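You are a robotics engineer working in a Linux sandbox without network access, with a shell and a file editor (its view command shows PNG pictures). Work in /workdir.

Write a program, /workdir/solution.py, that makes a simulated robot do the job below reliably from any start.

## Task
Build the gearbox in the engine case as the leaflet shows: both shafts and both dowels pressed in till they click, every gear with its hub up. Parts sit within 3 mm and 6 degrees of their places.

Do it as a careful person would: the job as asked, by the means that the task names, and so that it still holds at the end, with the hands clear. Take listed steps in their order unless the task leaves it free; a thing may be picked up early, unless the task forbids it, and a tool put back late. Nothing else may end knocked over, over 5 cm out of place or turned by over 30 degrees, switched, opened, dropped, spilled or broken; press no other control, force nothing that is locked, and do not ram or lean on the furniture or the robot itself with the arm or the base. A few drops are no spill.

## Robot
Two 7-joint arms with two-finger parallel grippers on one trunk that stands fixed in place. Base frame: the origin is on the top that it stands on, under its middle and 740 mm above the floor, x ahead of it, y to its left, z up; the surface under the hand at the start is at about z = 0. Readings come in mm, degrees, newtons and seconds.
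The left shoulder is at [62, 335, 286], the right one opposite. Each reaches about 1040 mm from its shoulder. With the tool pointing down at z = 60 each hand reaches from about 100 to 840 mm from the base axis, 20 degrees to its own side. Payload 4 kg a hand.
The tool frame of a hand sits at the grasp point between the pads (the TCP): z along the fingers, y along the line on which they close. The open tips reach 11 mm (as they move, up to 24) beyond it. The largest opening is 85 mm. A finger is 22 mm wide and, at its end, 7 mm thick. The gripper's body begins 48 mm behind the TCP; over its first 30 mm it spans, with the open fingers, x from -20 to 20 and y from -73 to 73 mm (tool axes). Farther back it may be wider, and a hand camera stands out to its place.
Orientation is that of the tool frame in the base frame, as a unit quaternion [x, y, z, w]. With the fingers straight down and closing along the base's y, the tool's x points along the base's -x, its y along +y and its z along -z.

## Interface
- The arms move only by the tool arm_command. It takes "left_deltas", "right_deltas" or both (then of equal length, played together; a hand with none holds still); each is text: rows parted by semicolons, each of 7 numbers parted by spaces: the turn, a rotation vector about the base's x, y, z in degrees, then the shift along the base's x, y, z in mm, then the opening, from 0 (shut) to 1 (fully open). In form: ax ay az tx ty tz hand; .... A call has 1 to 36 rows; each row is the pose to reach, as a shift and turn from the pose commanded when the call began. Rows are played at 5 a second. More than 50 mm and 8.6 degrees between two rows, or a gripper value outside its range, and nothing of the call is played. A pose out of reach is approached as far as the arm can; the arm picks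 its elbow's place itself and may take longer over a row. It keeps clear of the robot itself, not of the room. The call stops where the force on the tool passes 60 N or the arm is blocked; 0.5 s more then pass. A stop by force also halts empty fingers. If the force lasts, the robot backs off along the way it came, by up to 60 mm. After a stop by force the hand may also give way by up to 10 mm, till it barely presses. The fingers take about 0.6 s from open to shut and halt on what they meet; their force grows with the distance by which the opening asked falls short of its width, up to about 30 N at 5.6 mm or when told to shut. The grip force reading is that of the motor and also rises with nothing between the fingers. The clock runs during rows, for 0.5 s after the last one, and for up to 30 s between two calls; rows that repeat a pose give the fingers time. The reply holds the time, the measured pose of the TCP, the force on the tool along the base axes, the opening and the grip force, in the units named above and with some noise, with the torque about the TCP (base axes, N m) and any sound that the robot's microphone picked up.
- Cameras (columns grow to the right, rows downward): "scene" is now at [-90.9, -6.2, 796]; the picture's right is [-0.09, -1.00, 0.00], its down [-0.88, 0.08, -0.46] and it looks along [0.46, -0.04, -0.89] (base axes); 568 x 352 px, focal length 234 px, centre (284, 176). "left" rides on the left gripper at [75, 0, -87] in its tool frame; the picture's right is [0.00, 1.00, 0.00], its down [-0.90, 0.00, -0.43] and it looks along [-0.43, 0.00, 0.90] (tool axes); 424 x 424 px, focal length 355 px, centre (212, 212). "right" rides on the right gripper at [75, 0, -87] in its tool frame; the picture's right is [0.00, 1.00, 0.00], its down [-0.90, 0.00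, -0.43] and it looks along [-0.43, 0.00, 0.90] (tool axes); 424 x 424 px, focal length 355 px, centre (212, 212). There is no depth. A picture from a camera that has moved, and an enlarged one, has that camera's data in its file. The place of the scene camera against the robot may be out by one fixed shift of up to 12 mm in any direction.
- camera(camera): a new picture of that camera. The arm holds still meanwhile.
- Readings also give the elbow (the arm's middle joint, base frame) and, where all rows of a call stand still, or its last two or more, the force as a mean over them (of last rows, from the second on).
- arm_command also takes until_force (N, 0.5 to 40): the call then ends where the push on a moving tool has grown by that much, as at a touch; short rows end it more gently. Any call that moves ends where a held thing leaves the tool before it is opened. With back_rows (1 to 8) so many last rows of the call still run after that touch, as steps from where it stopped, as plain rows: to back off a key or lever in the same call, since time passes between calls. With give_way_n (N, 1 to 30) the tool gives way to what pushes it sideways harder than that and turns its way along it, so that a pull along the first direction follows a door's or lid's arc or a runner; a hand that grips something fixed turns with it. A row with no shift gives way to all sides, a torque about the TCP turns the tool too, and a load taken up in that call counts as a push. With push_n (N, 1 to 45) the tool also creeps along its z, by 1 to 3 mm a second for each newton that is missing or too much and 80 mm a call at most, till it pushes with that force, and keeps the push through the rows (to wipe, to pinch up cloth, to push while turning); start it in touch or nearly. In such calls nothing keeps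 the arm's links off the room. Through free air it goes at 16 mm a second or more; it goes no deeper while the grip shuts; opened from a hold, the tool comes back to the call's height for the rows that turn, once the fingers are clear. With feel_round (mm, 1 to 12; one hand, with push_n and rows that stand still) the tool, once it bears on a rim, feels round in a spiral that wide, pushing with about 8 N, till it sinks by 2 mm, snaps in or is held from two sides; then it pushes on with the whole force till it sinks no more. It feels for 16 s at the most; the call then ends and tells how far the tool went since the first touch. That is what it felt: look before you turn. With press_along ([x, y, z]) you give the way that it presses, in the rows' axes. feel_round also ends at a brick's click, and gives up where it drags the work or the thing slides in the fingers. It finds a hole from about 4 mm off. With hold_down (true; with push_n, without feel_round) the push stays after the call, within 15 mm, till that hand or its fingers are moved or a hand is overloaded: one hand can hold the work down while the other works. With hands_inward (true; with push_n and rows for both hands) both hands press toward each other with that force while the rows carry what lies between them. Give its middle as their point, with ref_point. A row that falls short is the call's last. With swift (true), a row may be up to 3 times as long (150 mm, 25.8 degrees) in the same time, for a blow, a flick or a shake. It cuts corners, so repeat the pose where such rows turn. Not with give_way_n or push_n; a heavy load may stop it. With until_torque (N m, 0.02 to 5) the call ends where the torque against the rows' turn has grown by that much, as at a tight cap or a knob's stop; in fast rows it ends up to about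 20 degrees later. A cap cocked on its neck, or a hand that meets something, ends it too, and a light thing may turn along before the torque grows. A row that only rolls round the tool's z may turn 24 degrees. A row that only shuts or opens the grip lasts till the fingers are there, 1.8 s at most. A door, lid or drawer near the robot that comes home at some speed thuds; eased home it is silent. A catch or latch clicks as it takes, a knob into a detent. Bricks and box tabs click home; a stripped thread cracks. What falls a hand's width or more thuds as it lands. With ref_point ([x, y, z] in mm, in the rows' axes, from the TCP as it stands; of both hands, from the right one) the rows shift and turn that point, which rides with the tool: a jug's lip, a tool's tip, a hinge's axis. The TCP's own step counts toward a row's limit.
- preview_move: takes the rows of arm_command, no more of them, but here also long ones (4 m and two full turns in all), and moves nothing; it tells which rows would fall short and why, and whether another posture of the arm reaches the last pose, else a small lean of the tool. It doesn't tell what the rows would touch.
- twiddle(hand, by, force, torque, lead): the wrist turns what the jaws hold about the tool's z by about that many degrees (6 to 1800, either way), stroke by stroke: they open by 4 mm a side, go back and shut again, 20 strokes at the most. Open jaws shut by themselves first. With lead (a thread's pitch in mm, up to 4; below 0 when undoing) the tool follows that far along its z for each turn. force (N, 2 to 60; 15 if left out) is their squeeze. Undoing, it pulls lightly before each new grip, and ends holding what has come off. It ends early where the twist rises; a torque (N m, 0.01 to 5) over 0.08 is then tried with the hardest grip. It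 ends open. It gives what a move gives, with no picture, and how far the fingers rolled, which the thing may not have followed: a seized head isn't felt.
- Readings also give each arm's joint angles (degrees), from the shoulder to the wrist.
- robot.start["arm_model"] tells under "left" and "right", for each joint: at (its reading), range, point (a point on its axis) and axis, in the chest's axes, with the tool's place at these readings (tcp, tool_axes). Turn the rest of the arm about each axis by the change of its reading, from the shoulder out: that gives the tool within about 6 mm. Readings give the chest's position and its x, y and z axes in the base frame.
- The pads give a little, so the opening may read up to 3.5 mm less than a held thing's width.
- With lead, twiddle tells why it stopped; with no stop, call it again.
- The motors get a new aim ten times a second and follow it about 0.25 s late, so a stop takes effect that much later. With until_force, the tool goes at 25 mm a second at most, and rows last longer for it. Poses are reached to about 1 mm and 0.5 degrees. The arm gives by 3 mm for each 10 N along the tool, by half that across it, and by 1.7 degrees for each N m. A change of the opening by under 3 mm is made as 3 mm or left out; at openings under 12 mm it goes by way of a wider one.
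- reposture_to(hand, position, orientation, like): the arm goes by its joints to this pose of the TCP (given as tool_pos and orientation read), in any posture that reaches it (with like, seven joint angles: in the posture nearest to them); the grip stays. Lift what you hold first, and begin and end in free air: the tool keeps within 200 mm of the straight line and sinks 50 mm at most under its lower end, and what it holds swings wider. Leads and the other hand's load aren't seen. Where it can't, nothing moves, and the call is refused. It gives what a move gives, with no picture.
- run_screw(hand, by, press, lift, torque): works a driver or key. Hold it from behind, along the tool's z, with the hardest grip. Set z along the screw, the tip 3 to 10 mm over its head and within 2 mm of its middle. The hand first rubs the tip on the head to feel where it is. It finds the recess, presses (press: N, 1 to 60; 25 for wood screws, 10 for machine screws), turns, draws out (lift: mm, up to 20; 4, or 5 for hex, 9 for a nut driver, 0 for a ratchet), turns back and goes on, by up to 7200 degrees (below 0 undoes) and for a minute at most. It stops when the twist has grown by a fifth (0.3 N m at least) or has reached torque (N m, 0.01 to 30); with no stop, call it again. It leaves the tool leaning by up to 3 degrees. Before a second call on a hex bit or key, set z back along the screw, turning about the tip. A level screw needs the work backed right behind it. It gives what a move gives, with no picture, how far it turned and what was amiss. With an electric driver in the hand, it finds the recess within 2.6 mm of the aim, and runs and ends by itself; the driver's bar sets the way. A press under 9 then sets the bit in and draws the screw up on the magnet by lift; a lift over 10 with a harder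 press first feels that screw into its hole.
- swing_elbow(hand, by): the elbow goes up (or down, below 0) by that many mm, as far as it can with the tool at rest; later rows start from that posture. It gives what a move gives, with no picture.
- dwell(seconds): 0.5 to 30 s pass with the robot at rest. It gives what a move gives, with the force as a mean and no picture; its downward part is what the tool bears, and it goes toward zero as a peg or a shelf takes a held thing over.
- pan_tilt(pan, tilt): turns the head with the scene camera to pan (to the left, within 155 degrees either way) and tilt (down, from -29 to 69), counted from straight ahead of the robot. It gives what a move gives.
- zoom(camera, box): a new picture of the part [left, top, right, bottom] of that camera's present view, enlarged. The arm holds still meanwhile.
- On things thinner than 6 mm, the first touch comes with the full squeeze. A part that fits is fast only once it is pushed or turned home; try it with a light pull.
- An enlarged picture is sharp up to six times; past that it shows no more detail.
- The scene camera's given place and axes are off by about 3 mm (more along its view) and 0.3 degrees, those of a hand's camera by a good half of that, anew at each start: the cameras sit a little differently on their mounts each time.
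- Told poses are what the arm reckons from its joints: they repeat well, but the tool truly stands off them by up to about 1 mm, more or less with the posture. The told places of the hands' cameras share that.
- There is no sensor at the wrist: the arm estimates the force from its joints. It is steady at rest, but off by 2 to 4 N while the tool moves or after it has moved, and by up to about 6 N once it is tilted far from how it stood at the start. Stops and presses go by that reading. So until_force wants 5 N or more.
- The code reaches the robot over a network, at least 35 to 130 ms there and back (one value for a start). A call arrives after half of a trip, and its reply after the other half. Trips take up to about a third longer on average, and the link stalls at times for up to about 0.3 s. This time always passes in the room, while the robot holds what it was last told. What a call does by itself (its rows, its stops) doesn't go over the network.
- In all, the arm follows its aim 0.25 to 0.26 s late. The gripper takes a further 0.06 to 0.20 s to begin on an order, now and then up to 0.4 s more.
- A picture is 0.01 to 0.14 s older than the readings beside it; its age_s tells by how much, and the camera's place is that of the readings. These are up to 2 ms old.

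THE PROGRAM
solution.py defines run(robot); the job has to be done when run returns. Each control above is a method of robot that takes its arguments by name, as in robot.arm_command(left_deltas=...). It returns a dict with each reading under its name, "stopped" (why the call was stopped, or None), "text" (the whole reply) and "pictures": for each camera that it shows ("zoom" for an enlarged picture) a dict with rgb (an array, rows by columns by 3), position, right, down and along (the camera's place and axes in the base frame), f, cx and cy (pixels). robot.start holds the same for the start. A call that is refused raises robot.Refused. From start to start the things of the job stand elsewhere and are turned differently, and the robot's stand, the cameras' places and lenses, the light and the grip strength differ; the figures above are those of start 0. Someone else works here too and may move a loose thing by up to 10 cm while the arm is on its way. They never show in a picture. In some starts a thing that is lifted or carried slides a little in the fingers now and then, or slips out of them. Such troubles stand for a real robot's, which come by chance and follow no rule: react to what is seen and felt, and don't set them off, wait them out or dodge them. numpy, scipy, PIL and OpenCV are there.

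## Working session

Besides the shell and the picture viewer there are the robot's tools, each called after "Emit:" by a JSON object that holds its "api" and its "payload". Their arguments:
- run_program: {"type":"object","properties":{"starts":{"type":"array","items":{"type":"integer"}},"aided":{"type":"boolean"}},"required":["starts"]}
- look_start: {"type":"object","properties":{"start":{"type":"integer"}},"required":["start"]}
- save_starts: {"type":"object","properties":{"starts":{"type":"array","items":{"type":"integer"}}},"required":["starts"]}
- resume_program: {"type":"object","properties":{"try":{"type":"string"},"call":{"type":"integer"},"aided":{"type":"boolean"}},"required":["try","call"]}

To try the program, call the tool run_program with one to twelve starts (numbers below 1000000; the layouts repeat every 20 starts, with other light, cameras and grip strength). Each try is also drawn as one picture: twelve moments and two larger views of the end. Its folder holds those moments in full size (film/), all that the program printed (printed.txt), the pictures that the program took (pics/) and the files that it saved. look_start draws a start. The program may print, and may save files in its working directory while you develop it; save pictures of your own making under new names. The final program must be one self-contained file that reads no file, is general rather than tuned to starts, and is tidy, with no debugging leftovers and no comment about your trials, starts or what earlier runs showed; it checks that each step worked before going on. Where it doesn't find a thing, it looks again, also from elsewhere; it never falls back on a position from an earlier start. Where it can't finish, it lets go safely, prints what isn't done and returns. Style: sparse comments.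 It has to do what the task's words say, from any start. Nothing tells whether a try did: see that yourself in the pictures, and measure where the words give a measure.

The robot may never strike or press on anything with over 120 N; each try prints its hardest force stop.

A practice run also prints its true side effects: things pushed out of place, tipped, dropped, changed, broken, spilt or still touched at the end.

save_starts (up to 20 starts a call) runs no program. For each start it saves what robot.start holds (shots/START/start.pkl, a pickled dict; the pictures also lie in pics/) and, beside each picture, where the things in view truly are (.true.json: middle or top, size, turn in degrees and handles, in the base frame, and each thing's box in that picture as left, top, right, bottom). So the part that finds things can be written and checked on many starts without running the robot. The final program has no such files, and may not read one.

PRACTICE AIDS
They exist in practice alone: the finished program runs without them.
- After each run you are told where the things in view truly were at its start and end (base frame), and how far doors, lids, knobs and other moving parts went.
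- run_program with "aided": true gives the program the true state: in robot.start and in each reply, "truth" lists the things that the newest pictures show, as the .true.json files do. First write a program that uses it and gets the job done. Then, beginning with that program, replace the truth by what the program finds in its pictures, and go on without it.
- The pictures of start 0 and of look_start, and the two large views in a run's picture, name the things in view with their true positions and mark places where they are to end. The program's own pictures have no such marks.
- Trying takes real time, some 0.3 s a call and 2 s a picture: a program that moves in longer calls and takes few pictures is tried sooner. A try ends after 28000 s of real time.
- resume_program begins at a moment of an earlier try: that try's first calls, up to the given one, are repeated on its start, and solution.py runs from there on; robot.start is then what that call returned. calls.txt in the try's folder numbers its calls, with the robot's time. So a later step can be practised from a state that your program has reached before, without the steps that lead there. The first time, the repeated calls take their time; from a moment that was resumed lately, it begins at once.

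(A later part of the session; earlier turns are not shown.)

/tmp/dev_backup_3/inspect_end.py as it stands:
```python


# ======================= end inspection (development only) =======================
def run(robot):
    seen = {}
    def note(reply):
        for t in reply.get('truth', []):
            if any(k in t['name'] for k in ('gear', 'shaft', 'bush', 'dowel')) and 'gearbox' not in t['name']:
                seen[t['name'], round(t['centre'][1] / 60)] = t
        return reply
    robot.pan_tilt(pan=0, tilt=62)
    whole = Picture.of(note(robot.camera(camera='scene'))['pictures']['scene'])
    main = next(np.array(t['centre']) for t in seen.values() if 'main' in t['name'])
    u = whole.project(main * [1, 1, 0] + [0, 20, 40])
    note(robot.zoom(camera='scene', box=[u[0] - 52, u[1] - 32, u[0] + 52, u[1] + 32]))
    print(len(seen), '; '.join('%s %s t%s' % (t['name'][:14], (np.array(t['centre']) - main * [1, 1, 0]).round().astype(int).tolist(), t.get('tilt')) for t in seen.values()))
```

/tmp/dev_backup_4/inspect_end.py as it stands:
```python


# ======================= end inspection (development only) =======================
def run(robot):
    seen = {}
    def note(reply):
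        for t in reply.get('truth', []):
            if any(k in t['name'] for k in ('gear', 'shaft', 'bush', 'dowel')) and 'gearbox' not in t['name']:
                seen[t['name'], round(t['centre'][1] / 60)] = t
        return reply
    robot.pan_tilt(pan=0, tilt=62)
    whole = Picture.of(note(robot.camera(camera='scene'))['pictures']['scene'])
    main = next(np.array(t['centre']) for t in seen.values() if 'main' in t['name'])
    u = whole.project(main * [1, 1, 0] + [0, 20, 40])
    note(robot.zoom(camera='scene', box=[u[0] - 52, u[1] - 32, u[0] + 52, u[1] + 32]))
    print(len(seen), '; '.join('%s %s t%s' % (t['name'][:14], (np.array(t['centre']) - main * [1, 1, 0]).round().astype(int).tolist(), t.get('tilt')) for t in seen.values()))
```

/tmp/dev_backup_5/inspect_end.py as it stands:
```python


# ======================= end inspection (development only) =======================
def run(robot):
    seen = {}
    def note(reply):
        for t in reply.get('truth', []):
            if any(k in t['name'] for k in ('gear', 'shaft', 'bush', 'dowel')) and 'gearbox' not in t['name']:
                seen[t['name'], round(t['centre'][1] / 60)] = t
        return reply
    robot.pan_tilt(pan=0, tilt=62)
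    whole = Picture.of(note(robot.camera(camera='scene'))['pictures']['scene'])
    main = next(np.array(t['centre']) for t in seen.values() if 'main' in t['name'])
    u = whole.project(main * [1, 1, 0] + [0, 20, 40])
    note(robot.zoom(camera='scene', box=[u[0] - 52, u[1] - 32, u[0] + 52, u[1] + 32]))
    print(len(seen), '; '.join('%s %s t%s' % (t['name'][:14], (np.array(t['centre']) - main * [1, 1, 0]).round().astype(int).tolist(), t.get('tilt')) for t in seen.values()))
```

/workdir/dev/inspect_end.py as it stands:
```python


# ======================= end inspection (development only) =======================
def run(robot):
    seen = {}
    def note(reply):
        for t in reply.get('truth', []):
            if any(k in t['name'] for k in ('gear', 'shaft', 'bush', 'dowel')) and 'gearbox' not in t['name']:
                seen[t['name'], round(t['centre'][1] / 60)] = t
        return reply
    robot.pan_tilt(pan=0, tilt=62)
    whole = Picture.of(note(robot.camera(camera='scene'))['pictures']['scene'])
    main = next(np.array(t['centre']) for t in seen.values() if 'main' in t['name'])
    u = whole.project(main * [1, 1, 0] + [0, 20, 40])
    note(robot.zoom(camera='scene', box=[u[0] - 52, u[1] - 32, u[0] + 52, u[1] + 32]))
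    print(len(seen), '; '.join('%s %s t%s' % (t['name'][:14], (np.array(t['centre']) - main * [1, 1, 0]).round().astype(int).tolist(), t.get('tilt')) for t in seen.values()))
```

View /workdir/runs/103_start308/film.png

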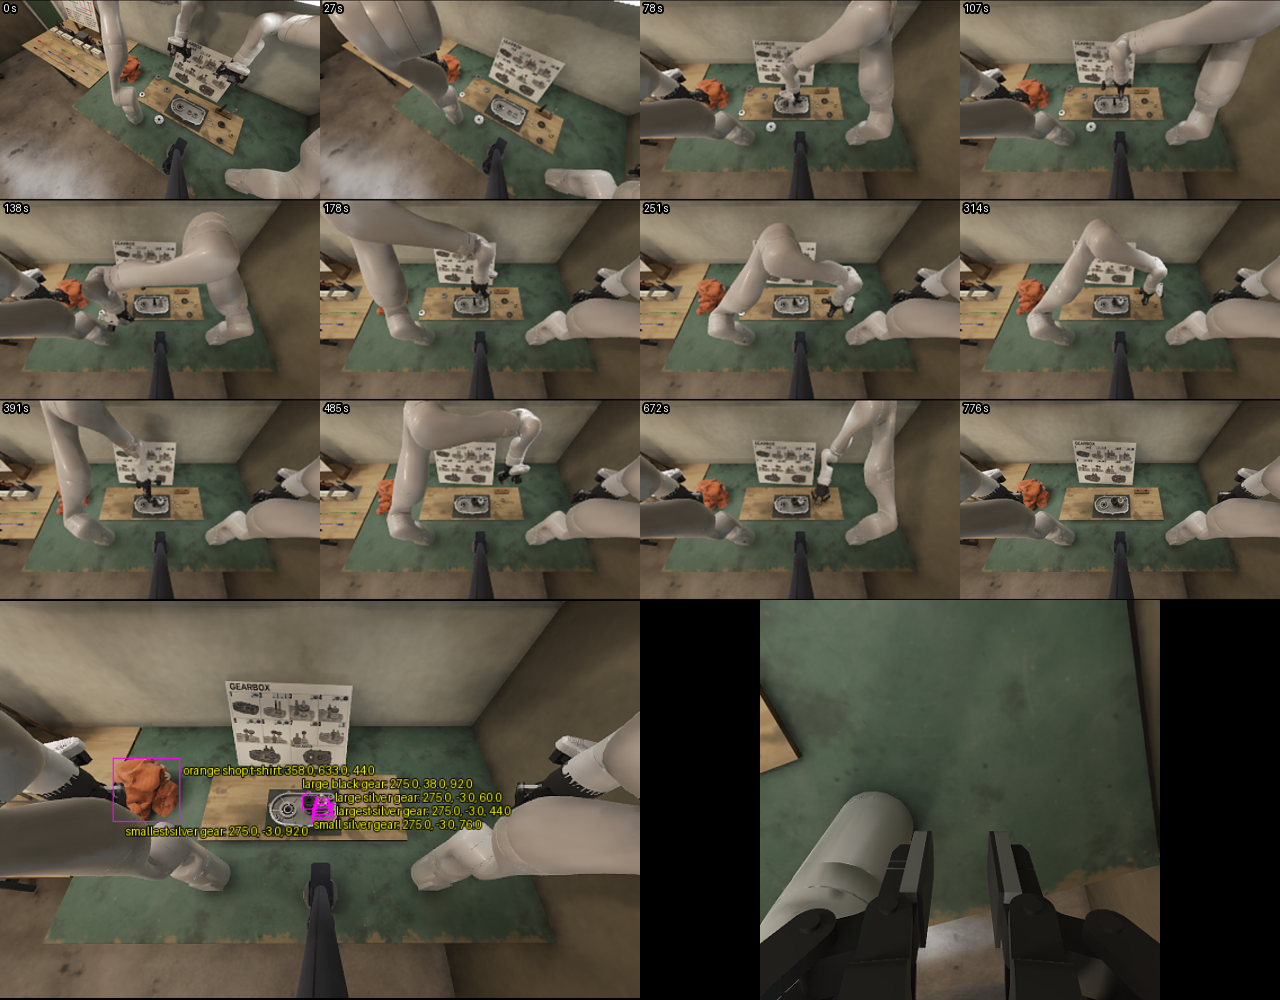

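```bash
cd /workdir && cat /tmp/final_v3.py dev/inspect_end.py > solution.py && python3 -m py_compile solution.py && echo ok
```

```text
ok
```

Emit:
{"api": "resume_program", "payload": {"try": "103_start300", "call": 349, "aided": true}}

```text
start 300: the program ran to its end; ended at 597 s after 3 calls; force stops 0; side effects: none; picture: runs/105_start300/film.png
truly, at the start (base frame, mm): largest silver gear middle [201.0, 300.0, 15.0], turned 144.0 degrees; small black gear middle [457.0, -138.0, 20.0], turned -168.0 degrees; large silver gear middle [341.0, 234.0, 20.0], turned -17.0 degrees; middle black gear middle [275.0, -330.0, 20.0], turned -90.0 degrees; small silver gear middle [441.0, 57.0, 20.0], turned 95.0 degrees; large black gear middle [200.0, -289.0, 14.0], turned -86.0 degrees; smallest silver gear middle [233.0, 156.0, 20.0], turned 115.0 degrees; bronze bush middle [297.0, -425.0, 6.0], turned 160.0 degrees; black main shaft middle [440.0, -230.0, 71.0], turned -90.0 degrees; silver countershaft middle [440.0, -290.0, 71.0], turned -90.0 degrees; hollow dowel middle [500.0, 59.0, 5.0], turned 135.0 degrees; hollow dowel middle [420.0, -115.0, 17.0], turned -4.0 degrees; left engine case middle [321.0, -40.0, 27.0], turned -90.0 degrees; gearbox parts board middle [350.0, -40.0, 15.0], turned -90.0 degrees; gearbox leaflet middle [625.0, -40.0, 133.0], turned -90.0 degrees
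truly, at the end (base frame, mm): largest silver gear middle [325.0, -103.0, 44.0], turned 100.0 degrees; small black gear middle [325.0, -62.0, 60.0], turned -134.0 degrees; large silver gear middle [325.0, -103.0, 60.0], turned -3.0 degrees; middle black gear middle [325.0, -62.0, 76.0], turned 44.0 degrees; small silver gear middle [325.0, -103.0, 76.0], turned 51.0 degrees; large black gear middle [325.0, -62.0, 92.0], turned -12.0 degrees; smallest silver gear middle [325.0, -103.0, 92.0], turned 100.0 degrees; bronze bush middle [325.0, -103.0, 105.0], turned 146.0 degrees; black main shaft middle [325.0, -62.0, 75.0], turned -45.0 degrees; silver countershaft middle [325.0, -103.0, 75.0], turned -90.0 degrees; hollow dowel middle [368.0, -136.0, 41.0], turned -157.0 degrees; hollow dowel middle [291.0, 47.0, 41.0], turned 179.0 degrees; orange shop t-shirt middle [408.0, 533.0, 44.0], its own corners (two of the hem, then the upper outer ends) [[400.0, 627.0, 3.0], [426.0, 523.0, 2.0], [279.0, 614.0, 12.0], [467.0, 602.0, 1.0]], the middle of its top edge [376.0, 423.0, 5.0], 12% lying open
12 largest silver [0, -41, 44] t0; small black ge [0, 0, 60] t0; large silver g [0, -41, 60] t0; middle black g [0, 0, 76] t0; small silver g [0, -41, 76] t0; large black ge [0, 0, 92] t0; smallest silve [0, -41, 92] t0; bronze bush [0, -41, 105] t180; black main sha [0, 0, 75] t0; silver counter [0, -41, 75] t0; hollow dowel [43, -74, 41] t180; hollow dowel [-34, 109, 41] t180
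```

Emit:
{"api": "resume_program", "payload": {"try": "103_start301", "call": 336, "aided": true}}

```text
start 301: the program ran to its end; ended at 627 s after 3 calls; force stops 0; side effects: none; picture: runs/106_start301/film.png
truly, at the start (base frame, mm): largest silver gear middle [223.0, 175.0, 20.0], turned -73.0 degrees; small black gear middle [384.0, -223.0, 20.0], turned -66.0 degrees; large silver gear middle [427.0, 305.0, 20.0], turned 36.0 degrees; middle black gear middle [185.0, -326.0, 8.0], turned -21.0 degrees; small silver gear middle [475.0, 84.0, 20.0], turned -78.0 degrees; large black gear middle [180.0, -84.0, 8.0], turned 13.0 degrees; smallest silver gear middle [269.0, 288.0, 20.0], turned -101.0 degrees; bronze bush middle [245.0, -422.0, 6.0], turned -161.0 degrees; black main shaft middle [440.0, -230.0, 71.0], turned -90.0 degrees; silver countershaft middle [440.0, -290.0, 71.0], turned -90.0 degrees; hollow dowel middle [424.0, -31.0, 18.0], turned -73.0 degrees; gearbox leaflet middle [618.0, -31.0, 133.0], turned -90.0 degrees; left engine case middle [321.0, -40.0, 27.0], turned -90.0 degrees; gearbox parts board middle [350.0, -40.0, 15.0], turned -90.0 degrees
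truly, at the end (base frame, mm): largest silver gear middle [326.0, -103.0, 44.0], turned -73.0 degrees; small black gear middle [325.0, -62.0, 60.0], turned -97.0 degrees; large silver gear middle [325.0, -103.0, 60.0], turned 40.0 degrees; middle black gear middle [325.0, -62.0, 76.0], turned 39.0 degrees; small silver gear middle [325.0, -104.0, 76.0], turned -78.0 degrees; large black gear middle [325.0, -62.0, 92.0], turned -63.0 degrees; smallest silver gear middle [326.0, -103.0, 92.0], turned -71.0 degrees; bronze bush middle [326.0, -103.0, 105.0], turned -160.0 degrees; black main shaft middle [325.0, -62.0, 75.0], turned -45.0 degrees; silver countershaft middle [325.0, -103.0, 75.0], turned -59.0 degrees; hollow dowel middle [291.0, 46.0, 41.0], turned 90.0 degrees; hollow dowel middle [368.0, -136.0, 41.0], turned 162.0 degrees; orange shop t-shirt middle [407.0, 533.0, 44.0], its own corners (two of the hem, then the upper outer ends) [[399.0, 627.0, 3.0], [426.0, 523.0, 2.0], [279.0, 614.0, 12.0], [467.0, 602.0, 1.0]], the middle of its top edge [376.0, 423.0, 5.0], 12% lying open
12 largest silver [1, -41, 44] t0; large silver g [0, -41, 60] t0; small silver g [0, -42, 76] t0; large black ge [0, 0, 92] t0; smallest silve [1, -41, 92] t0; black main sha [0, 0, 75] t0; hollow dowel [43, -74, 41] t0; small black ge [0, 0, 60] t0; middle black g [0, 0, 76] t0; bronze bush [1, -41, 105] t0; silver counter [0, -41, 75] t0; hollow dowel [-34, 108, 41] t180
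```

Emit:
{"api": "resume_program", "payload": {"try": "103_start302", "call": 339, "aided": true}}

```text
start 302: the program ran to its end; ended at 606 s after 3 calls; force stops 0; side effects: none; picture: runs/107_start302/film.png
truly, at the start (base frame, mm): largest silver gear middle [237.0, 308.0, 20.0], turned 127.0 degrees; small black gear middle [475.0, 150.0, 20.0], turned 147.0 degrees; large silver gear middle [296.0, 426.0, 15.0], turned -55.0 degrees; middle black gear middle [196.0, -278.0, 8.0], turned -45.0 degrees; small silver gear middle [457.0, 35.0, 20.0], turned 3.0 degrees; large black gear middle [180.0, -62.0, 8.0], turned -147.0 degrees; smallest silver gear middle [197.0, 181.0, 8.0], turned 133.0 degrees; bronze bush middle [476.0, -248.0, 18.0], turned -88.0 degrees; black main shaft middle [440.0, -130.0, 71.0], turned -90.0 degrees; silver countershaft middle [440.0, -190.0, 71.0], turned -90.0 degrees; hollow dowel middle [411.0, 203.0, 17.0], turned 169.0 degrees; left engine case middle [321.0, 60.0, 27.0], turned -90.0 degrees; gearbox parts board middle [350.0, 60.0, 15.0], turned -90.0 degrees; gearbox leaflet middle [616.0, 7.0, 133.0], turned -91.0 degrees
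truly, at the end (base frame, mm): largest silver gear middle [326.0, -3.0, 44.0], turned 155.0 degrees; small black gear middle [326.0, 39.0, 60.0], turned 145.0 degrees; large silver gear middle [326.0, -2.0, 60.0], turned -134.0 degrees; middle black gear middle [325.0, 39.0, 76.0], turned 29.0 degrees; small silver gear middle [325.0, -2.0, 76.0], turned 34.0 degrees; large black gear middle [326.0, 38.0, 92.0], turned 138.0 degrees; smallest silver gear middle [326.0, -3.0, 92.0], turned 58.0 degrees; bronze bush middle [326.0, -3.0, 105.0], turned -44.0 degrees; black main shaft middle [325.0, 39.0, 75.0], turned -41.0 degrees; silver countershaft middle [326.0, -3.0, 75.0], turned -89.0 degrees; hollow dowel middle [368.0, -36.0, 41.0], turned 62.0 degrees; hollow dowel middle [290.0, 147.0, 41.0], turned -26.0 degrees; orange shop t-shirt middle [407.0, 633.0, 44.0], its own corners (two of the hem, then the upper outer ends) [[399.0, 727.0, 3.0], [426.0, 623.0, 2.0], [279.0, 714.0, 12.0], [467.0, 702.0, 1.0]], the middle of its top edge [375.0, 523.0, 5.0], 12% lying open
12 largest silver [1, -42, 44] t0; small black ge [1, 0, 60] t0; large silver g [1, -41, 60] t0; small silver g [0, -41, 76] t0; large black ge [1, -1, 92] t0; smallest silve [1, -42, 92] t0; bronze bush [1, -42, 105] t0; black main sha [0, 0, 75] t0; silver counter [1, -42, 75] t0; hollow dowel [-35, 108, 41] t180; middle black g [0, 0, 76] t0; hollow dowel [43, -75, 41] t0
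```

Emit:
{"api": "resume_program", "payload": {"try": "103_start303", "call": 351, "aided": true}}

```text
start 303: the program ran to its end; ended at 611 s after 3 calls; force stops 0; side effects: none; picture: runs/108_start303/film.png
truly, at the start (base frame, mm): largest silver gear middle [127.0, 121.0, 8.0], turned 13.0 degrees; small black gear middle [248.0, -228.0, 20.0], turned -175.0 degrees; large silver gear middle [405.0, 318.0, 17.0], turned 160.0 degrees; middle black gear middle [205.0, -357.0, 20.0], turned -38.0 degrees; small silver gear middle [313.0, 138.0, 20.0], turned -112.0 degrees; large black gear middle [150.0, -121.0, 14.0], turned -84.0 degrees; smallest silver gear middle [149.0, 266.0, 8.0], turned 57.0 degrees; bronze bush middle [271.0, -373.0, 18.0], turned 36.0 degrees; black main shaft middle [390.0, -230.0, 71.0], turned -90.0 degrees; silver countershaft middle [390.0, -290.0, 71.0], turned -90.0 degrees; hollow dowel middle [364.0, 109.0, 17.0], turned -90.0 degrees; hollow dowel middle [429.0, -157.0, 17.0], turned -159.0 degrees; gearbox leaflet middle [565.0, -91.0, 133.0], turned -90.0 degrees; gearbox parts board middle [300.0, -40.0, 15.0], turned -90.0 degrees; left engine case middle [271.0, -40.0, 27.0], turned -90.0 degrees
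truly, at the end (base frame, mm): largest silver gear middle [275.0, -103.0, 44.0], turned -53.0 degrees; small black gear middle [275.0, -62.0, 60.0], turned -141.0 degrees; large silver gear middle [275.0, -103.0, 60.0], turned 130.0 degrees; middle black gear middle [275.0, -62.0, 76.0], turned 21.0 degrees; small silver gear middle [275.0, -103.0, 76.0], turned -112.0 degrees; large black gear middle [275.0, -62.0, 92.0], turned 20.0 degrees; smallest silver gear middle [275.0, -103.0, 92.0], turned -19.0 degrees; bronze bush middle [275.0, -103.0, 105.0], turned 52.0 degrees; black main shaft middle [275.0, -62.0, 75.0], turned -31.0 degrees; silver countershaft middle [275.0, -103.0, 75.0], turned -59.0 degrees; hollow dowel middle [318.0, -136.0, 41.0], turned -175.0 degrees; hollow dowel middle [241.0, 47.0, 41.0], turned 139.0 degrees; orange shop t-shirt middle [357.0, 533.0, 44.0], its own corners (two of the hem, then the upper outer ends) [[349.0, 627.0, 3.0], [376.0, 523.0, 2.0], [229.0, 614.0, 12.0], [417.0, 602.0, 1.0]], the middle of its top edge [326.0, 423.0, 5.0], 12% lying open
12 largest silver [0, -41, 44] t0; small black ge [0, 0, 60] t0; large silver g [0, -41, 60] t0; middle black g [0, 0, 76] t0; small silver g [0, -41, 76] t0; large black ge [0, 0, 92] t0; smallest silve [0, -41, 92] t0; bronze bush [0, -41, 105] t0; black main sha [0, 0, 75] t0; silver counter [0, -41, 75] t0; hollow dowel [43, -74, 41] t0; hollow dowel [-34, 109, 41] t0
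```

Emit:
{"api": "resume_program", "payload": {"try": "103_start304", "call": 341, "aided": true}}

```text
start 304: the program ran to its end; ended at 615 s after 3 calls; force stops 0; side effects: none; picture: runs/109_start304/film.png
truly, at the start (base frame, mm): largest silver gear middle [235.0, 286.0, 20.0], turned -122.0 degrees; small black gear middle [449.0, 34.0, 20.0], turned 32.0 degrees; large silver gear middle [430.0, 296.0, 20.0], turned -16.0 degrees; middle black gear middle [183.0, -326.0, 8.0], turned 73.0 degrees; small silver gear middle [469.0, 101.0, 20.0], turned 113.0 degrees; large black gear middle [199.0, -107.0, 14.0], turned -139.0 degrees; smallest silver gear middle [191.0, 185.0, 8.0], turned -30.0 degrees; bronze bush middle [204.0, -418.0, 6.0], turned 160.0 degrees; black main shaft middle [440.0, -230.0, 71.0], turned -90.0 degrees; silver countershaft middle [440.0, -290.0, 71.0], turned -90.0 degrees; hollow dowel middle [310.0, 118.0, 17.0], turned 146.0 degrees; hollow dowel middle [501.0, 177.0, 5.0], turned 177.0 degrees; left engine case middle [321.0, -40.0, 27.0], turned -90.0 degrees; gearbox parts board middle [350.0, -40.0, 15.0], turned -90.0 degrees; gearbox leaflet middle [621.0, 4.0, 133.0], turned -87.0 degrees
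truly, at the end (base frame, mm): largest silver gear middle [325.0, -103.0, 44.0], turned -151.0 degrees; small black gear middle [325.0, -62.0, 60.0], turned 32.0 degrees; large silver gear middle [325.0, -103.0, 60.0], turned -61.0 degrees; middle black gear middle [325.0, -62.0, 76.0], turned 148.0 degrees; small silver gear middle [325.0, -103.0, 76.0], turned 67.0 degrees; large black gear middle [325.0, -62.0, 92.0], turned -51.0 degrees; smallest silver gear middle [325.0, -103.0, 92.0], turned -105.0 degrees; bronze bush middle [325.0, -103.0, 105.0], turned 129.0 degrees; black main shaft middle [325.0, -62.0, 75.0], turned -75.0 degrees; silver countershaft middle [325.0, -103.0, 75.0], turned -60.0 degrees; hollow dowel middle [368.0, -136.0, 41.0], turned 45.0 degrees; hollow dowel middle [291.0, 47.0, 41.0], turned -179.0 degrees; orange shop t-shirt middle [407.0, 533.0, 44.0], its own corners (two of the hem, then the upper outer ends) [[399.0, 627.0, 3.0], [426.0, 523.0, 2.0], [279.0, 614.0, 12.0], [467.0, 602.0, 1.0]], the middle of its top edge [376.0, 423.0, 5.0], 12% lying open
12 largest silver [0, -41, 44] t0; small black ge [0, 0, 60] t0; large silver g [0, -41, 60] t0; small silver g [0, -41, 76] t0; large black ge [0, 0, 92] t0; smallest silve [0, -41, 92] t0; black main sha [0, 0, 75] t0; silver counter [0, -41, 75] t0; hollow dowel [43, -74, 41] t0; hollow dowel [-34, 109, 41] t0; middle black g [0, 0, 76] t0; bronze bush [0, -41, 105] t0
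```

Emit:
{"api": "resume_program", "payload": {"try": "103_start305", "call": 381, "aided": true}}

```text
start 305: the program ran to its end; ended at 686 s after 3 calls; force stops 0; side effects: none; picture: runs/110_start305/film.png
truly, at the start (base frame, mm): largest silver gear middle [144.0, 133.0, 14.0], turned -160.0 degrees; small black gear middle [306.0, -141.0, 20.0], turned -180.0 degrees; large silver gear middle [394.0, 325.0, 20.0], turned 13.0 degrees; middle black gear middle [162.0, -321.0, 16.0], turned 68.0 degrees; small silver gear middle [390.0, -100.0, 20.0], turned -51.0 degrees; large black gear middle [150.0, -91.0, 14.0], turned 67.0 degrees; smallest silver gear middle [159.0, 214.0, 15.0], turned 48.0 degrees; bronze bush middle [243.0, -380.0, 6.0], turned -27.0 degrees; black main shaft middle [390.0, -180.0, 71.0], turned -90.0 degrees; silver countershaft middle [390.0, -240.0, 71.0], turned -90.0 degrees; gearbox leaflet middle [558.0, 21.0, 133.0], turned -94.0 degrees; gearbox parts board middle [300.0, 10.0, 15.0], turned -90.0 degrees; left engine case middle [271.0, 10.0, 27.0], turned -90.0 degrees
truly, at the end (base frame, mm): largest silver gear middle [275.0, -53.0, 44.0], turned 157.0 degrees; small black gear middle [275.0, -12.0, 60.0], turned 166.0 degrees; large silver gear middle [275.0, -53.0, 60.0], turned -32.0 degrees; middle black gear middle [275.0, -12.0, 76.0], turned 110.0 degrees; small silver gear middle [275.0, -53.0, 76.0], turned -51.0 degrees; large black gear middle [275.0, -12.0, 92.0], turned 96.0 degrees; smallest silver gear middle [276.0, -53.0, 92.0], turned -29.0 degrees; bronze bush middle [275.0, -53.0, 105.0], turned -42.0 degrees; black main shaft middle [275.0, -12.0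, 75.0], turned -82.0 degrees; silver countershaft middle [275.0, -53.0, 75.0], turned -31.0 degrees; hollow dowel middle [318.0, -86.0, 41.0], turned 22.0 degrees; hollow dowel middle [241.0, 96.0, 41.0], turned 167.0 degrees; orange shop t-shirt middle [357.0, 583.0, 44.0], its own corners (two of the hem, then the upper outer ends) [[349.0, 677.0, 3.0], [376.0, 573.0, 2.0], [229.0, 664.0, 12.0], [417.0, 652.0, 1.0]], the middle of its top edge [326.0, 473.0, 5.0], 12% lying open
12 largest silver [0, -41, 44] t0; small black ge [0, 0, 60] t0; large silver g [0, -41, 60] t0; small silver g [0, -41, 76] t0; large black ge [0, 0, 92] t0; smallest silve [1, -41, 92] t0; bronze bush [0, -41, 105] t0; black main sha [0, 0, 75] t0; silver counter [0, -41, 75] t0; middle black g [0, 0, 76] t0; hollow dowel [43, -74, 41] t180; hollow dowel [-34, 108, 41] t180
```

Emit:
{"api": "resume_program", "payload": {"try": "103_start306", "call": 356, "aided": true}}

```text
start 306: the program ran to its end; ended at 627 s after 3 calls; force stops 0; side effects: none; picture: runs/111_start306/film.png
truly, at the start (base frame, mm): largest silver gear middle [175.0, 319.0, 20.0], turned 154.0 degrees; small black gear middle [439.0, 88.0, 15.0], turned 49.0 degrees; large silver gear middle [200.0, 437.0, 8.0], turned -54.0 degrees; middle black gear middle [194.0, -245.0, 20.0], turned 138.0 degrees; small silver gear middle [423.0, 176.0, 20.0], turned 103.0 degrees; large black gear middle [121.0, -70.0, 8.0], turned 12.0 degrees; smallest silver gear middle [134.0, 196.0, 8.0], turned 145.0 degrees; bronze bush middle [351.0, -172.0, 18.0], turned 95.0 degrees; black main shaft middle [390.0, -130.0, 71.0], turned -90.0 degrees; silver countershaft middle [390.0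, -190.0, 71.0], turned -90.0 degrees; hollow dowel middle [392.0, 229.0, 17.0], turned -38.0 degrees; hollow dowel middle [422.0, -162.0, 17.0], turned 177.0 degrees; left engine case middle [271.0, 60.0, 27.0], turned -90.0 degrees; gearbox parts board middle [300.0, 60.0, 15.0], turned -90.0 degrees; gearbox leaflet middle [575.0, 47.0, 133.0], turned -88.0 degrees
truly, at the end (base frame, mm): largest silver gear middle [275.0, -3.0, 44.0], turned 138.0 degrees; small black gear middle [275.0, 38.0, 60.0], turned -17.0 degrees; large silver gear middle [275.0, -3.0, 60.0], turned 129.0 degrees; middle black gear middle [275.0, 38.0, 76.0], turned 138.0 degrees; small silver gear middle [275.0, -3.0, 76.0], turned 88.0 degrees; large black gear middle [275.0, 38.0, 92.0], turned 71.0 degrees; smallest silver gear middle [275.0, -3.0, 92.0], turned 86.0 degrees; bronze bush middle [275.0, -3.0, 105.0], turned 96.0 degrees; black main shaft middle [275.0, 38.0, 75.0], turned -90.0 degrees; silver countershaft middle [275.0, -3.0, 75.0], turned -45.0 degrees; hollow dowel middle [241.0, 147.0, 41.0], turned -119.0 degrees; hollow dowel middle [318.0, -36.0, 41.0], turned -90.0 degrees; orange shop t-shirt middle [357.0, 633.0, 44.0], its own corners (two of the hem, then the upper outer ends) [[349.0, 727.0, 3.0], [376.0, 623.0, 2.0], [229.0, 714.0, 12.0], [417.0, 702.0, 1.0]], the middle of its top edge [325.0, 523.0, 5.0], 12% lying open
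12 largest silver [0, -41, 44] t0; small black ge [0, 0, 60] t0; large silver g [0, -41, 60] t0; small silver g [0, -41, 76] t0; large black ge [0, 0, 92] t0; smallest silve [0, -41, 92] t0; bronze bush [0, -41, 105] t0; black main sha [0, 0, 75] t0; silver counter [0, -41, 75] t0; hollow dowel [-34, 109, 41] t0; hollow dowel [43, -74, 41] t180; middle black g [0, 0, 76] t0
```

Emit:
{"api": "resume_program", "payload": {"try": "103_start307", "call": 339, "aided": true}}

```text
start 307: the program ran to its end; ended at 576 s after 3 calls; force stops 0; side effects: none; picture: runs/112_start307/film.png
truly, at the start (base frame, mm): largest silver gear middle [133.0, 68.0, 8.0], turned 101.0 degrees; small black gear middle [414.0, -190.0, 20.0], turned -126.0 degrees; large silver gear middle [341.0, 222.0, 20.0], turned 113.0 degrees; middle black gear middle [175.0, -357.0, 20.0], turned 16.0 degrees; small silver gear middle [378.0, 114.0, 20.0], turned -121.0 degrees; large black gear middle [153.0, -131.0, 15.0], turned 56.0 degrees; smallest silver gear middle [202.0, 193.0, 20.0], turned 81.0 degrees; bronze bush middle [378.0, -438.0, 18.0], turned 7.0 degrees; black main shaft middle [390.0, -280.0, 71.0], turned -90.0 degrees; silver countershaft middle [390.0, -340.0, 71.0], turned -90.0 degrees; hollow dowel middle [255.0, -270.0, 17.0], turned 105.0 degrees; hollow dowel middle [427.0, -55.0, 17.0], turned 134.0 degrees; gearbox leaflet middle [561.0, -59.0, 133.0], turned -88.0 degrees; left engine case middle [271.0, -90.0, 27.0], turned -90.0 degrees; gearbox parts board middle [300.0, -90.0, 15.0], turned -90.0 degrees
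truly, at the end (base frame, mm): largest silver gear middle [275.0, -153.0, 44.0], turned 24.0 degrees; small black gear middle [276.0, -112.0, 60.0], turned -84.0 degrees; large silver gear middle [276.0, -153.0, 60.0], turned 122.0 degrees; middle black gear middle [276.0, -112.0, 76.0], turned 60.0 degrees; small silver gear middle [276.0, -153.0, 76.0], turned -91.0 degrees; large black gear middle [276.0, -112.0, 92.0], turned 144.0 degrees; smallest silver gear middle [276.0, -153.0, 92.0], turned 80.0 degrees; bronze bush middle [276.0, -153.0, 105.0], turned 102.0 degrees; black main shaft middle [275.0, -112.0, 75.0], turned -60.0 degrees; silver countershaft middle [275.0, -153.0, 75.0], turned -11.0 degrees; hollow dowel middle [241.0, -4.0, 41.0], turned 47.0 degrees; hollow dowel middle [318.0, -186.0, 41.0], turned 127.0 degrees; orange shop t-shirt middle [358.0, 483.0, 44.0], its own corners (two of the hem, then the upper outer ends) [[350.0, 577.0, 3.0], [376.0, 473.0, 2.0], [229.0, 564.0, 12.0], [417.0, 552.0, 1.0]], the middle of its top edge [326.0, 373.0, 5.0], 12% lying open
12 largest silver [0, -41, 44] t0; small black ge [1, 0, 60] t0; large silver g [1, -41, 60] t0; middle black g [1, 0, 76] t0; small silver g [1, -41, 76] t0; large black ge [1, 0, 92] t0; smallest silve [1, -41, 92] t0; bronze bush [1, -41, 105] t0; black main sha [0, 0, 75] t0; silver counter [0, -41, 75] t0; hollow dowel [-34, 108, 41] t0; hollow dowel [43, -74, 41] t180
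```

Emit:
{"api": "resume_program", "payload": {"try": "103_start308", "call": 437, "aided": true}}

```text
start 308: the program ran to its end; ended at 777 s after 3 calls; force stops 0; side effects: none; picture: runs/113_start308/film.png
truly, at the start (base frame, mm): largest silver gear middle [126.0, 190.0, 8.0], turned 3.0 degrees; small black gear middle [418.0, 128.0, 20.0], turned 112.0 degrees; large silver gear middle [422.0, 381.0, 20.0], turned 166.0 degrees; middle black gear middle [207.0, -198.0, 20.0], turned 61.0 degrees; small silver gear middle [356.0, 265.0, 20.0], turned -143.0 degrees; large black gear middle [310.0, -174.0, 20.0], turned -51.0 degrees; smallest silver gear middle [219.0, 396.0, 20.0], turned 159.0 degrees; bronze bush middle [272.0, -248.0, 18.0], turned -113.0 degrees; black main shaft middle [390.0, -130.0, 71.0], turned -90.0 degrees; silver countershaft middle [390.0, -190.0, 71.0], turned -90.0 degrees; gearbox leaflet middle [566.0, 108.0, 133.0], turned -93.0 degrees; gearbox parts board middle [300.0, 60.0, 15.0], turned -90.0 degrees; left engine case middle [271.0, 60.0, 27.0], turned -90.0 degrees; orange shop t-shirt middle [358.0, 633.0, 44.0], its own corners (two of the hem, then the upper outer ends) [[350.0, 727.0, 3.0], [376.0, 623.0, 2.0], [229.0, 714.0, 12.0], [417.0, 702.0, 1.0]], the middle of its top edge [326.0, 523.0, 5.0], 12% lying open
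truly, at the end (base frame, mm): largest silver gear middle [275.0, -3.0, 44.0], turned -22.0 degrees; small black gear middle [275.0, 38.0, 60.0], turned 64.0 degrees; large silver gear middle [275.0, -3.0, 60.0], turned 115.0 degrees; middle black gear middle [276.0, 38.0, 76.0], turned 75.0 degrees; small silver gear middle [275.0, -3.0, 76.0], turned 142.0 degrees; large black gear middle [275.0, 38.0, 92.0], turned 0.0 degrees; smallest silver gear middle [275.0, -3.0, 92.0], turned 99.0 degrees; bronze bush middle [276.0, -3.0, 105.0], turned -79.0 degrees; black main shaft middle [275.0, 38.0, 75.0], turned -45.0 degrees; silver countershaft middle [275.0, -3.0, 75.0], turned -91.0 degrees; hollow dowel middle [318.0, -36.0, 41.0], turned -125.0 degrees; hollow dowel middle [241.0, 146.0, 41.0], turned 55.0 degrees; orange shop t-shirt middle [358.0, 633.0, 44.0], its own corners (two of the hem, then the upper outer ends) [[350.0, 727.0, 3.0], [376.0, 623.0, 2.0], [229.0, 714.0, 12.0], [417.0, 702.0, 1.0]], the middle of its top edge [326.0, 523.0, 5.0], 12% lying open
12 largest silver [0, -41, 44] t0; small black ge [0, 0, 60] t0; large silver g [0, -41, 60] t0; small silver g [0, -41, 76] t0; large black ge [0, 0, 92] t0; smallest silve [0, -41, 92] t0; black main sha [0, 0, 75] t0; silver counter [0, -41, 75] t0; middle black g [1, 0, 76] t0; bronze bush [1, -41, 105] t0; hollow dowel [43, -74, 41] t180; hollow dowel [-34, 108, 41] t180
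```

Emit:
{"api": "resume_program", "payload": {"try": "103_start309", "call": 308, "aided": true}}

```text
start 309: the program ran to its end; ended at 521 s after 3 calls; force stops 0; side effects: none; picture: runs/114_start309/film.png
truly, at the start (base frame, mm): largest silver gear middle [199.0, 174.0, 15.0], turned -164.0 degrees; small black gear middle [328.0, -264.0, 20.0], turned 144.0 degrees; large silver gear middle [369.0, 290.0, 20.0], turned 35.0 degrees; middle black gear middle [199.0, -371.0, 8.0], turned -20.0 degrees; small silver gear middle [449.0, 67.0, 20.0], turned 7.0 degrees; large black gear middle [184.0, -36.0, 8.0], turned 155.0 degrees; smallest silver gear middle [209.0, 294.0, 15.0], turned 32.0 degrees; bronze bush middle [452.0, -379.0, 18.0], turned 115.0 degrees; black main shaft middle [440.0, -230.0, 71.0], turned -90.0 degrees; silver countershaft middle [440.0, -290.0, 71.0], turned -90.0 degrees; hollow dowel middle [410.0, 125.0, 17.0], turned -168.0 degrees; hollow dowel middle [479.0, -125.0, 17.0], turned -140.0 degrees; left engine case middle [321.0, -40.0, 27.0], turned -90.0 degrees; gearbox parts board middle [350.0, -40.0, 15.0], turned -90.0 degrees; gearbox leaflet middle [613.0, -43.0, 133.0], turned -89.0 degrees
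truly, at the end (base frame, mm): largest silver gear middle [325.0, -103.0, 44.0], turned 136.0 degrees; small black gear middle [325.0, -62.0, 60.0], turned 130.0 degrees; large silver gear middle [325.0, -103.0, 60.0], turned -9.0 degrees; middle black gear middle [325.0, -62.0, 76.0], turned 69.0 degrees; small silver gear middle [325.0, -103.0, 76.0], turned -23.0 degrees; large black gear middle [325.0, -62.0, 92.0], turned 80.0 degrees; smallest silver gear middle [325.0, -103.0, 92.0], turned -29.0 degrees; bronze bush middle [325.0, -103.0, 105.0], turned -155.0 degrees; black main shaft middle [325.0, -62.0, 75.0], turned -45.0 degrees; silver countershaft middle [325.0, -103.0, 75.0], turned -60.0 degrees; hollow dowel middle [291.0, 47.0, 41.0], turned -14.0 degrees; hollow dowel middle [368.0, -136.0, 41.0], turned 112.0 degrees; orange shop t-shirt middle [407.0, 533.0, 44.0], its own corners (two of the hem, then the upper outer ends) [[399.0, 627.0, 3.0], [426.0, 523.0, 2.0], [279.0, 614.0, 12.0], [467.0, 602.0, 1.0]], the middle of its top edge [376.0, 423.0, 5.0], 12% lying open
12 largest silver [0, -41, 44] t0; small black ge [0, 0, 60] t0; large silver g [0, -41, 60] t0; small silver g [0, -41, 76] t0; large black ge [0, 0, 92] t0; smallest silve [0, -41, 92] t0; bronze bush [0, -41, 105] t0; black main sha [0, 0, 75] t0; silver counter [0, -41, 75] t0; hollow dowel [-34, 109, 41] t180; hollow dowel [43, -74, 41] t0; middle black g [0, 0, 76] t0
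```

Emit:
{"api": "resume_program", "payload": {"try": "104_start310", "call": 378, "aided": true}}

```text
start 310: the program ran to its end; ended at 657 s after 3 calls; force stops 0; side effects: none; picture: runs/115_start310/film.png
truly, at the start (base frame, mm): largest silver gear middle [194.0, 416.0, 14.0], turned -166.0 degrees; small black gear middle [366.0, -44.0, 20.0], turned 77.0 degrees; large silver gear middle [367.0, 342.0, 20.0], turned 32.0 degrees; middle black gear middle [177.0, -195.0, 8.0], turned -22.0 degrees; small silver gear middle [467.0, 8.0, 20.0], turned 98.0 degrees; large black gear middle [197.0, 84.0, 8.0], turned 83.0 degrees; smallest silver gear middle [183.0, 323.0, 8.0], turned -14.0 degrees; bronze bush middle [298.0, -233.0, 18.0], turned 85.0 degrees; black main shaft middle [440.0, -80.0, 71.0], turned -90.0 degrees; silver countershaft middle [440.0, -140.0, 71.0], turned -90.0 degrees; hollow dowel middle [416.0, 24.0, 19.0], turned -85.0 degrees; hollow dowel middle [507.0, 175.0, 5.0], turned -47.0 degrees; left engine case middle [321.0, 110.0, 27.0], turned -90.0 degrees; orange shop t-shirt middle [408.0, 683.0, 44.0], its own corners (two of the hem, then the upper outer ends) [[400.0, 777.0, 3.0], [426.0, 673.0, 2.0], [279.0, 764.0, 12.0], [467.0, 752.0, 1.0]], the middle of its top edge [376.0, 573.0, 5.0], 12% lying open; gearbox parts board middle [350.0, 110.0, 15.0], turned -90.0 degrees; gearbox leaflet middle [625.0, 110.0, 133.0], turned -90.0 degrees
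truly, at the end (base frame, mm): largest silver gear middle [325.0, 47.0, 44.0], turned 115.0 degrees; small black gear middle [325.0, 88.0, 60.0], turned 77.0 degrees; large silver gear middle [325.0, 47.0, 60.0], turned -75.0 degrees; middle black gear middle [326.0, 88.0, 76.0], turned 23.0 degrees; small silver gear middle [325.0, 47.0, 76.0], turned 113.0 degrees; large black gear middle [325.0, 88.0, 92.0], turned -20.0 degrees; smallest silver gear middle [326.0, 47.0, 92.0], turned -74.0 degrees; bronze bush middle [326.0, 47.0, 105.0], turned 157.0 degrees; black main shaft middle [325.0, 88.0, 75.0], turned -45.0 degrees; silver countershaft middle [325.0, 47.0, 75.0], turned -90.0 degrees; hollow dowel middle [291.0, 196.0, 41.0], turned -170.0 degrees; hollow dowel middle [368.0, 14.0, 41.0], turned -152.0 degrees; orange shop t-shirt middle [408.0, 683.0, 44.0], its own corners (two of the hem, then the upper outer ends) [[400.0, 777.0, 3.0], [426.0, 673.0, 2.0], [279.0, 764.0, 12.0], [467.0, 752.0, 1.0]], the middle of its top edge [376.0, 573.0, 5.0], 12% lying open
12 largest silver [0, -41, 44] t0; small black ge [0, 0, 60] t0; large silver g [0, -41, 60] t0; small silver g [0, -41, 76] t0; large black ge [0, 0, 92] t0; smallest silve [1, -41, 92] t0; bronze bush [1, -41, 105] t0; black main sha [0, 0, 75] t0; silver counter [0, -41, 75] t0; hollow dowel [-34, 108, 41] t0; hollow dowel [43, -74, 41] t0; middle black g [1, 0, 76] t0
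```

Emit:
{"api": "resume_program", "payload": {"try": "104_start311", "call": 347, "aided": true}}

```text
start 311: the program ran to its end; ended at 645 s after 3 calls; force stops 0; side effects: none; picture: runs/116_start311/film.png
truly, at the start (base frame, mm): largest silver gear middle [153.0, 183.0, 16.0], turned -11.0 degrees; small black gear middle [429.0, -122.0, 20.0], turned 14.0 degrees; large silver gear middle [418.0, 202.0, 20.0], turned -14.0 degrees; middle black gear middle [153.0, -327.0, 14.0], turned -57.0 degrees; small silver gear middle [295.0, 157.0, 20.0], turned -172.0 degrees; large black gear middle [148.0, 12.0, 14.0], turned -152.0 degrees; smallest silver gear middle [192.0, 294.0, 20.0], turned -18.0 degrees; bronze bush middle [439.0, -320.0, 12.0], turned -21.0 degrees; black main shaft middle [390.0, -230.0, 71.0], turned -90.0 degrees; silver countershaft middle [390.0, -290.0, 71.0], turned -90.0 degrees; hollow dowel middle [382.0, -190.0, 17.0], turned -30.0 degrees; gearbox leaflet middle [575.0, -40.0, 133.0], turned -90.0 degrees; gearbox parts board middle [300.0, -40.0, 15.0], turned -90.0 degrees; left engine case middle [271.0, -40.0, 27.0], turned -90.0 degrees
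truly, at the end (base frame, mm): largest silver gear middle [275.0, -103.0, 44.0], turned -45.0 degrees; small black gear middle [275.0, -62.0, 60.0], turned 62.0 degrees; large silver gear middle [275.0, -103.0, 60.0], turned -56.0 degrees; middle black gear middle [275.0, -62.0, 76.0], turned -39.0 degrees; small silver gear middle [275.0, -103.0, 76.0], turned -157.0 degrees; large black gear middle [275.0, -62.0, 92.0], turned -63.0 degrees; smallest silver gear middle [275.0, -103.0, 92.0], turned 12.0 degrees; bronze bush middle [275.0, -103.0, 105.0], turned -2.0 degrees; black main shaft middle [275.0, -62.0, 75.0], turned -60.0 degrees; silver countershaft middle [275.0, -103.0, 75.0], turned -30.0 degrees; hollow dowel middle [318.0, -136.0, 41.0], turned -146.0 degrees; hollow dowel middle [241.0, 47.0, 41.0], turned 135.0 degrees; orange shop t-shirt middle [357.0, 533.0, 44.0], its own corners (two of the hem, then the upper outer ends) [[349.0, 627.0, 3.0], [376.0, 523.0, 2.0], [229.0, 614.0, 12.0], [417.0, 602.0, 1.0]], the middle of its top edge [326.0, 423.0, 5.0], 12% lying open
12 largest silver [0, -41, 44] t0; small black ge [0, 0, 60] t0; large silver g [0, -41, 60] t0; small silver g [0, -41, 76] t0; large black ge [0, 0, 92] t0; smallest silve [0, -41, 92] t0; bronze bush [0, -41, 105] t0; black main sha [0, 0, 75] t0; silver counter [0, -41, 75] t0; hollow dowel [-34, 109, 41] t0; middle black g [0, 0, 76] t0; hollow dowel [43, -74, 41] t180
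```

Emit:
{"api": "resume_program", "payload": {"try": "104_start312", "call": 376, "aided": true}}

```text
start 312: the program ran to its end; ended at 704 s after 3 calls; force stops 0; side effects: none; picture: runs/117_start312/film.png
truly, at the start (base frame, mm): largest silver gear middle [170.0, 128.0, 8.0], turned -23.0 degrees; small black gear middle [490.0, -194.0, 15.0], turned -40.0 degrees; large silver gear middle [346.0, 331.0, 15.0], turned 118.0 degrees; middle black gear middle [268.0, -300.0, 20.0], turned -122.0 degrees; small silver gear middle [486.0, 175.0, 18.0], turned 176.0 degrees; large black gear middle [177.0, -78.0, 8.0], turned 119.0 degrees; smallest silver gear middle [207.0, 262.0, 15.0], turned -177.0 degrees; bronze bush middle [416.0, -370.0, 18.0], turned 85.0 degrees; black main shaft middle [440.0, -230.0, 71.0], turned -90.0 degrees; silver countershaft middle [440.0, -290.0, 71.0], turned -90.0 degrees; hollow dowel middle [503.0, 22.0, 5.0], turned -165.0 degrees; hollow dowel middle [293.0, -187.0, 17.0], turned -135.0 degrees; left engine case middle [321.0, -40.0, 27.0], turned -90.0 degrees; gearbox parts board middle [350.0, -40.0, 15.0], turned -90.0 degrees; gearbox leaflet middle [628.0, -20.0, 133.0], turned -90.0 degrees
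truly, at the end (base frame, mm): largest silver gear middle [325.0, -103.0, 44.0], turned -38.0 degrees; small black gear middle [325.0, -62.0, 60.0], turned -120.0 degrees; large silver gear middle [325.0, -103.0, 60.0], turned 91.0 degrees; middle black gear middle [325.0, -62.0, 76.0], turned -61.0 degrees; small silver gear middle [325.0, -103.0, 76.0], turned -76.0 degrees; large black gear middle [325.0, -62.0, 92.0], turned 59.0 degrees; smallest silver gear middle [325.0, -103.0, 92.0], turned 124.0 degrees; bronze bush middle [325.0, -103.0, 105.0], turned 175.0 degrees; black main shaft middle [325.0, -62.0, 75.0], turned -31.0 degrees; silver countershaft middle [325.0, -103.0, 75.0], turned -75.0 degrees; hollow dowel middle [368.0, -136.0, 41.0], turned -82.0 degrees; hollow dowel middle [291.0, 47.0, 41.0], turned -48.0 degrees; orange shop t-shirt middle [408.0, 533.0, 44.0], its own corners (two of the hem, then the upper outer ends) [[400.0, 627.0, 3.0], [426.0, 523.0, 2.0], [279.0, 614.0, 12.0], [467.0, 602.0, 1.0]], the middle of its top edge [376.0, 423.0, 5.0], 12% lying open
12 largest silver [0, -41, 44] t0; small black ge [0, 0, 60] t0; large silver g [0, -41, 60] t0; middle black g [0, 0, 76] t0; small silver g [0, -41, 76] t0; large black ge [0, 0, 92] t0; smallest silve [0, -41, 92] t0; bronze bush [0, -41, 105] t0; black main sha [0, 0, 75] t0; silver counter [0, -41, 75] t0; hollow dowel [43, -74, 41] t180; hollow dowel [-34, 109, 41] t180
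```

Emit:
{"api": "resume_program", "payload": {"try": "104_start313", "call": 309, "aided": true}}

```text
start 313: the program ran to its end; ended at 546 s after 3 calls; force stops 0; side effects: none; picture: runs/118_start313/film.png
truly, at the start (base frame, mm): largest silver gear middle [230.0, 222.0, 20.0], turned 82.0 degrees; small black gear middle [473.0, -137.0, 20.0], turned -143.0 degrees; large silver gear middle [432.0, 219.0, 20.0], turned 101.0 degrees; middle black gear middle [211.0, -322.0, 16.0], turned -54.0 degrees; small silver gear middle [434.0, 62.0, 21.0], turned 167.0 degrees; large black gear middle [174.0, -119.0, 8.0], turned 80.0 degrees; smallest silver gear middle [237.0, 294.0, 20.0], turned 159.0 degrees; bronze bush middle [297.0, -424.0, 6.0], turned 25.0 degrees; black main shaft middle [440.0, -230.0, 71.0], turned -90.0 degrees; silver countershaft middle [440.0, -290.0, 71.0], turned -90.0 degrees; hollow dowel middle [404.0, 117.0, 17.0], turned 135.0 degrees; hollow dowel middle [468.0, 119.0, 17.0], turned 177.0 degrees; left engine case middle [321.0, -40.0, 27.0], turned -90.0 degrees; gearbox parts board middle [350.0, -40.0, 15.0], turned -90.0 degrees; gearbox leaflet middle [628.0, -20.0, 133.0], turned -89.0 degrees
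truly, at the end (base frame, mm): largest silver gear middle [325.0, -103.0, 44.0], turned 40.0 degrees; small black gear middle [325.0, -62.0, 60.0], turned -125.0 degrees; large silver gear middle [325.0, -103.0, 60.0], turned 148.0 degrees; middle black gear middle [325.0, -62.0, 76.0], turned 9.0 degrees; small silver gear middle [325.0, -103.0, 76.0], turned 122.0 degrees; large black gear middle [325.0, -62.0, 92.0], turned 140.0 degrees; smallest silver gear middle [326.0, -103.0, 92.0], turned -171.0 degrees; bronze bush middle [325.0, -103.0, 105.0], turned 26.0 degrees; black main shaft middle [325.0, -62.0, 75.0], turned -30.0 degrees; silver countershaft middle [325.0, -103.0, 75.0], turned -104.0 degrees; hollow dowel middle [368.0, -136.0, 41.0], turned 17.0 degrees; hollow dowel middle [291.0, 47.0, 41.0], turned -79.0 degrees; orange shop t-shirt middle [408.0, 533.0, 44.0], its own corners (two of the hem, then the upper outer ends) [[400.0, 627.0, 3.0], [426.0, 523.0, 2.0], [279.0, 614.0, 12.0], [467.0, 602.0, 1.0]], the middle of its top edge [376.0, 423.0, 5.0], 12% lying open
12 largest silver [0, -41, 44] t0; small black ge [0, 0, 60] t0; large silver g [0, -41, 60] t0; small silver g [0, -41, 76] t0; large black ge [0, 0, 92] t0; smallest silve [1, -41, 92] t0; bronze bush [0, -41, 105] t0; black main sha [0, 0, 75] t0; silver counter [0, -41, 75] t0; hollow dowel [43, -74, 41] t180; hollow dowel [-34, 109, 41] t180; middle black g [0, 0, 76] t0
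```

Emit:
{"api": "resume_program", "payload": {"try": "104_start314", "call": 407, "aided": true}}

```text
start 314: the program ran to its end; ended at 684 s after 3 calls; force stops 0; side effects: none; picture: runs/119_start314/film.png
truly, at the start (base frame, mm): largest silver gear middle [198.0, 143.0, 15.0], turned -63.0 degrees; small black gear middle [479.0, -144.0, 20.0], turned -23.0 degrees; large silver gear middle [308.0, 282.0, 20.0], turned 83.0 degrees; middle black gear middle [176.0, -304.0, 8.0], turned -49.0 degrees; small silver gear middle [456.0, 118.0, 20.0], turned 33.0 degrees; large black gear middle [238.0, -202.0, 20.0], turned -124.0 degrees; smallest silver gear middle [203.0, 254.0, 14.0], turned 128.0 degrees; bronze bush middle [301.0, -431.0, 6.0], turned 45.0 degrees; black main shaft middle [440.0, -230.0, 71.0], turned -90.0 degrees; silver countershaft middle [440.0, -290.0, 71.0], turned -90.0 degrees; hollow dowel middle [498.0, -191.0, 5.0], turned 151.0 degrees; hollow dowel middle [439.0, 49.0, 17.0], turned 139.0 degrees; left engine case middle [321.0, -40.0, 27.0], turned -90.0 degrees; gearbox parts board middle [350.0, -40.0, 15.0], turned -90.0 degrees; gearbox leaflet middle [630.0, -18.0, 133.0], turned -91.0 degrees
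truly, at the end (base frame, mm): largest silver gear middle [325.0, -103.0, 44.0], turned -125.0 degrees; small black gear middle [325.0, -62.0, 60.0], turned 19.0 degrees; large silver gear middle [325.0, -103.0, 60.0], turned 55.0 degrees; middle black gear middle [326.0, -62.0, 76.0], turned -9.0 degrees; small silver gear middle [325.0, -103.0, 76.0], turned 63.0 degrees; large black gear middle [326.0, -62.0, 92.0], turned -94.0 degrees; smallest silver gear middle [325.0, -103.0, 92.0], turned 104.0 degrees; bronze bush middle [326.0, -103.0, 105.0], turned 44.0 degrees; black main shaft middle [325.0, -62.0, 75.0], turned -60.0 degrees; silver countershaft middle [325.0, -103.0, 75.0], turned -45.0 degrees; hollow dowel middle [291.0, 47.0, 41.0], turned -114.0 degrees; hollow dowel middle [368.0, -136.0, 41.0], turned -170.0 degrees; orange shop t-shirt middle [407.0, 533.0, 44.0], its own corners (two of the hem, then the upper outer ends) [[399.0, 627.0, 3.0], [426.0, 523.0, 2.0], [279.0, 614.0, 12.0], [467.0, 602.0, 1.0]], the middle of its top edge [376.0, 423.0, 5.0], 12% lying open
12 largest silver [0, -41, 44] t0; small black ge [0, 0, 60] t0; large silver g [0, -41, 60] t0; small silver g [0, -41, 76] t0; large black ge [1, 0, 92] t0; smallest silve [0, -41, 92] t0; bronze bush [1, -41, 105] t0; black main sha [0, 0, 75] t0; silver counter [0, -41, 75] t0; hollow dowel [-34, 109, 41] t180; hollow dowel [43, -74, 41] t0; middle black g [1, 0, 76] t0
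```

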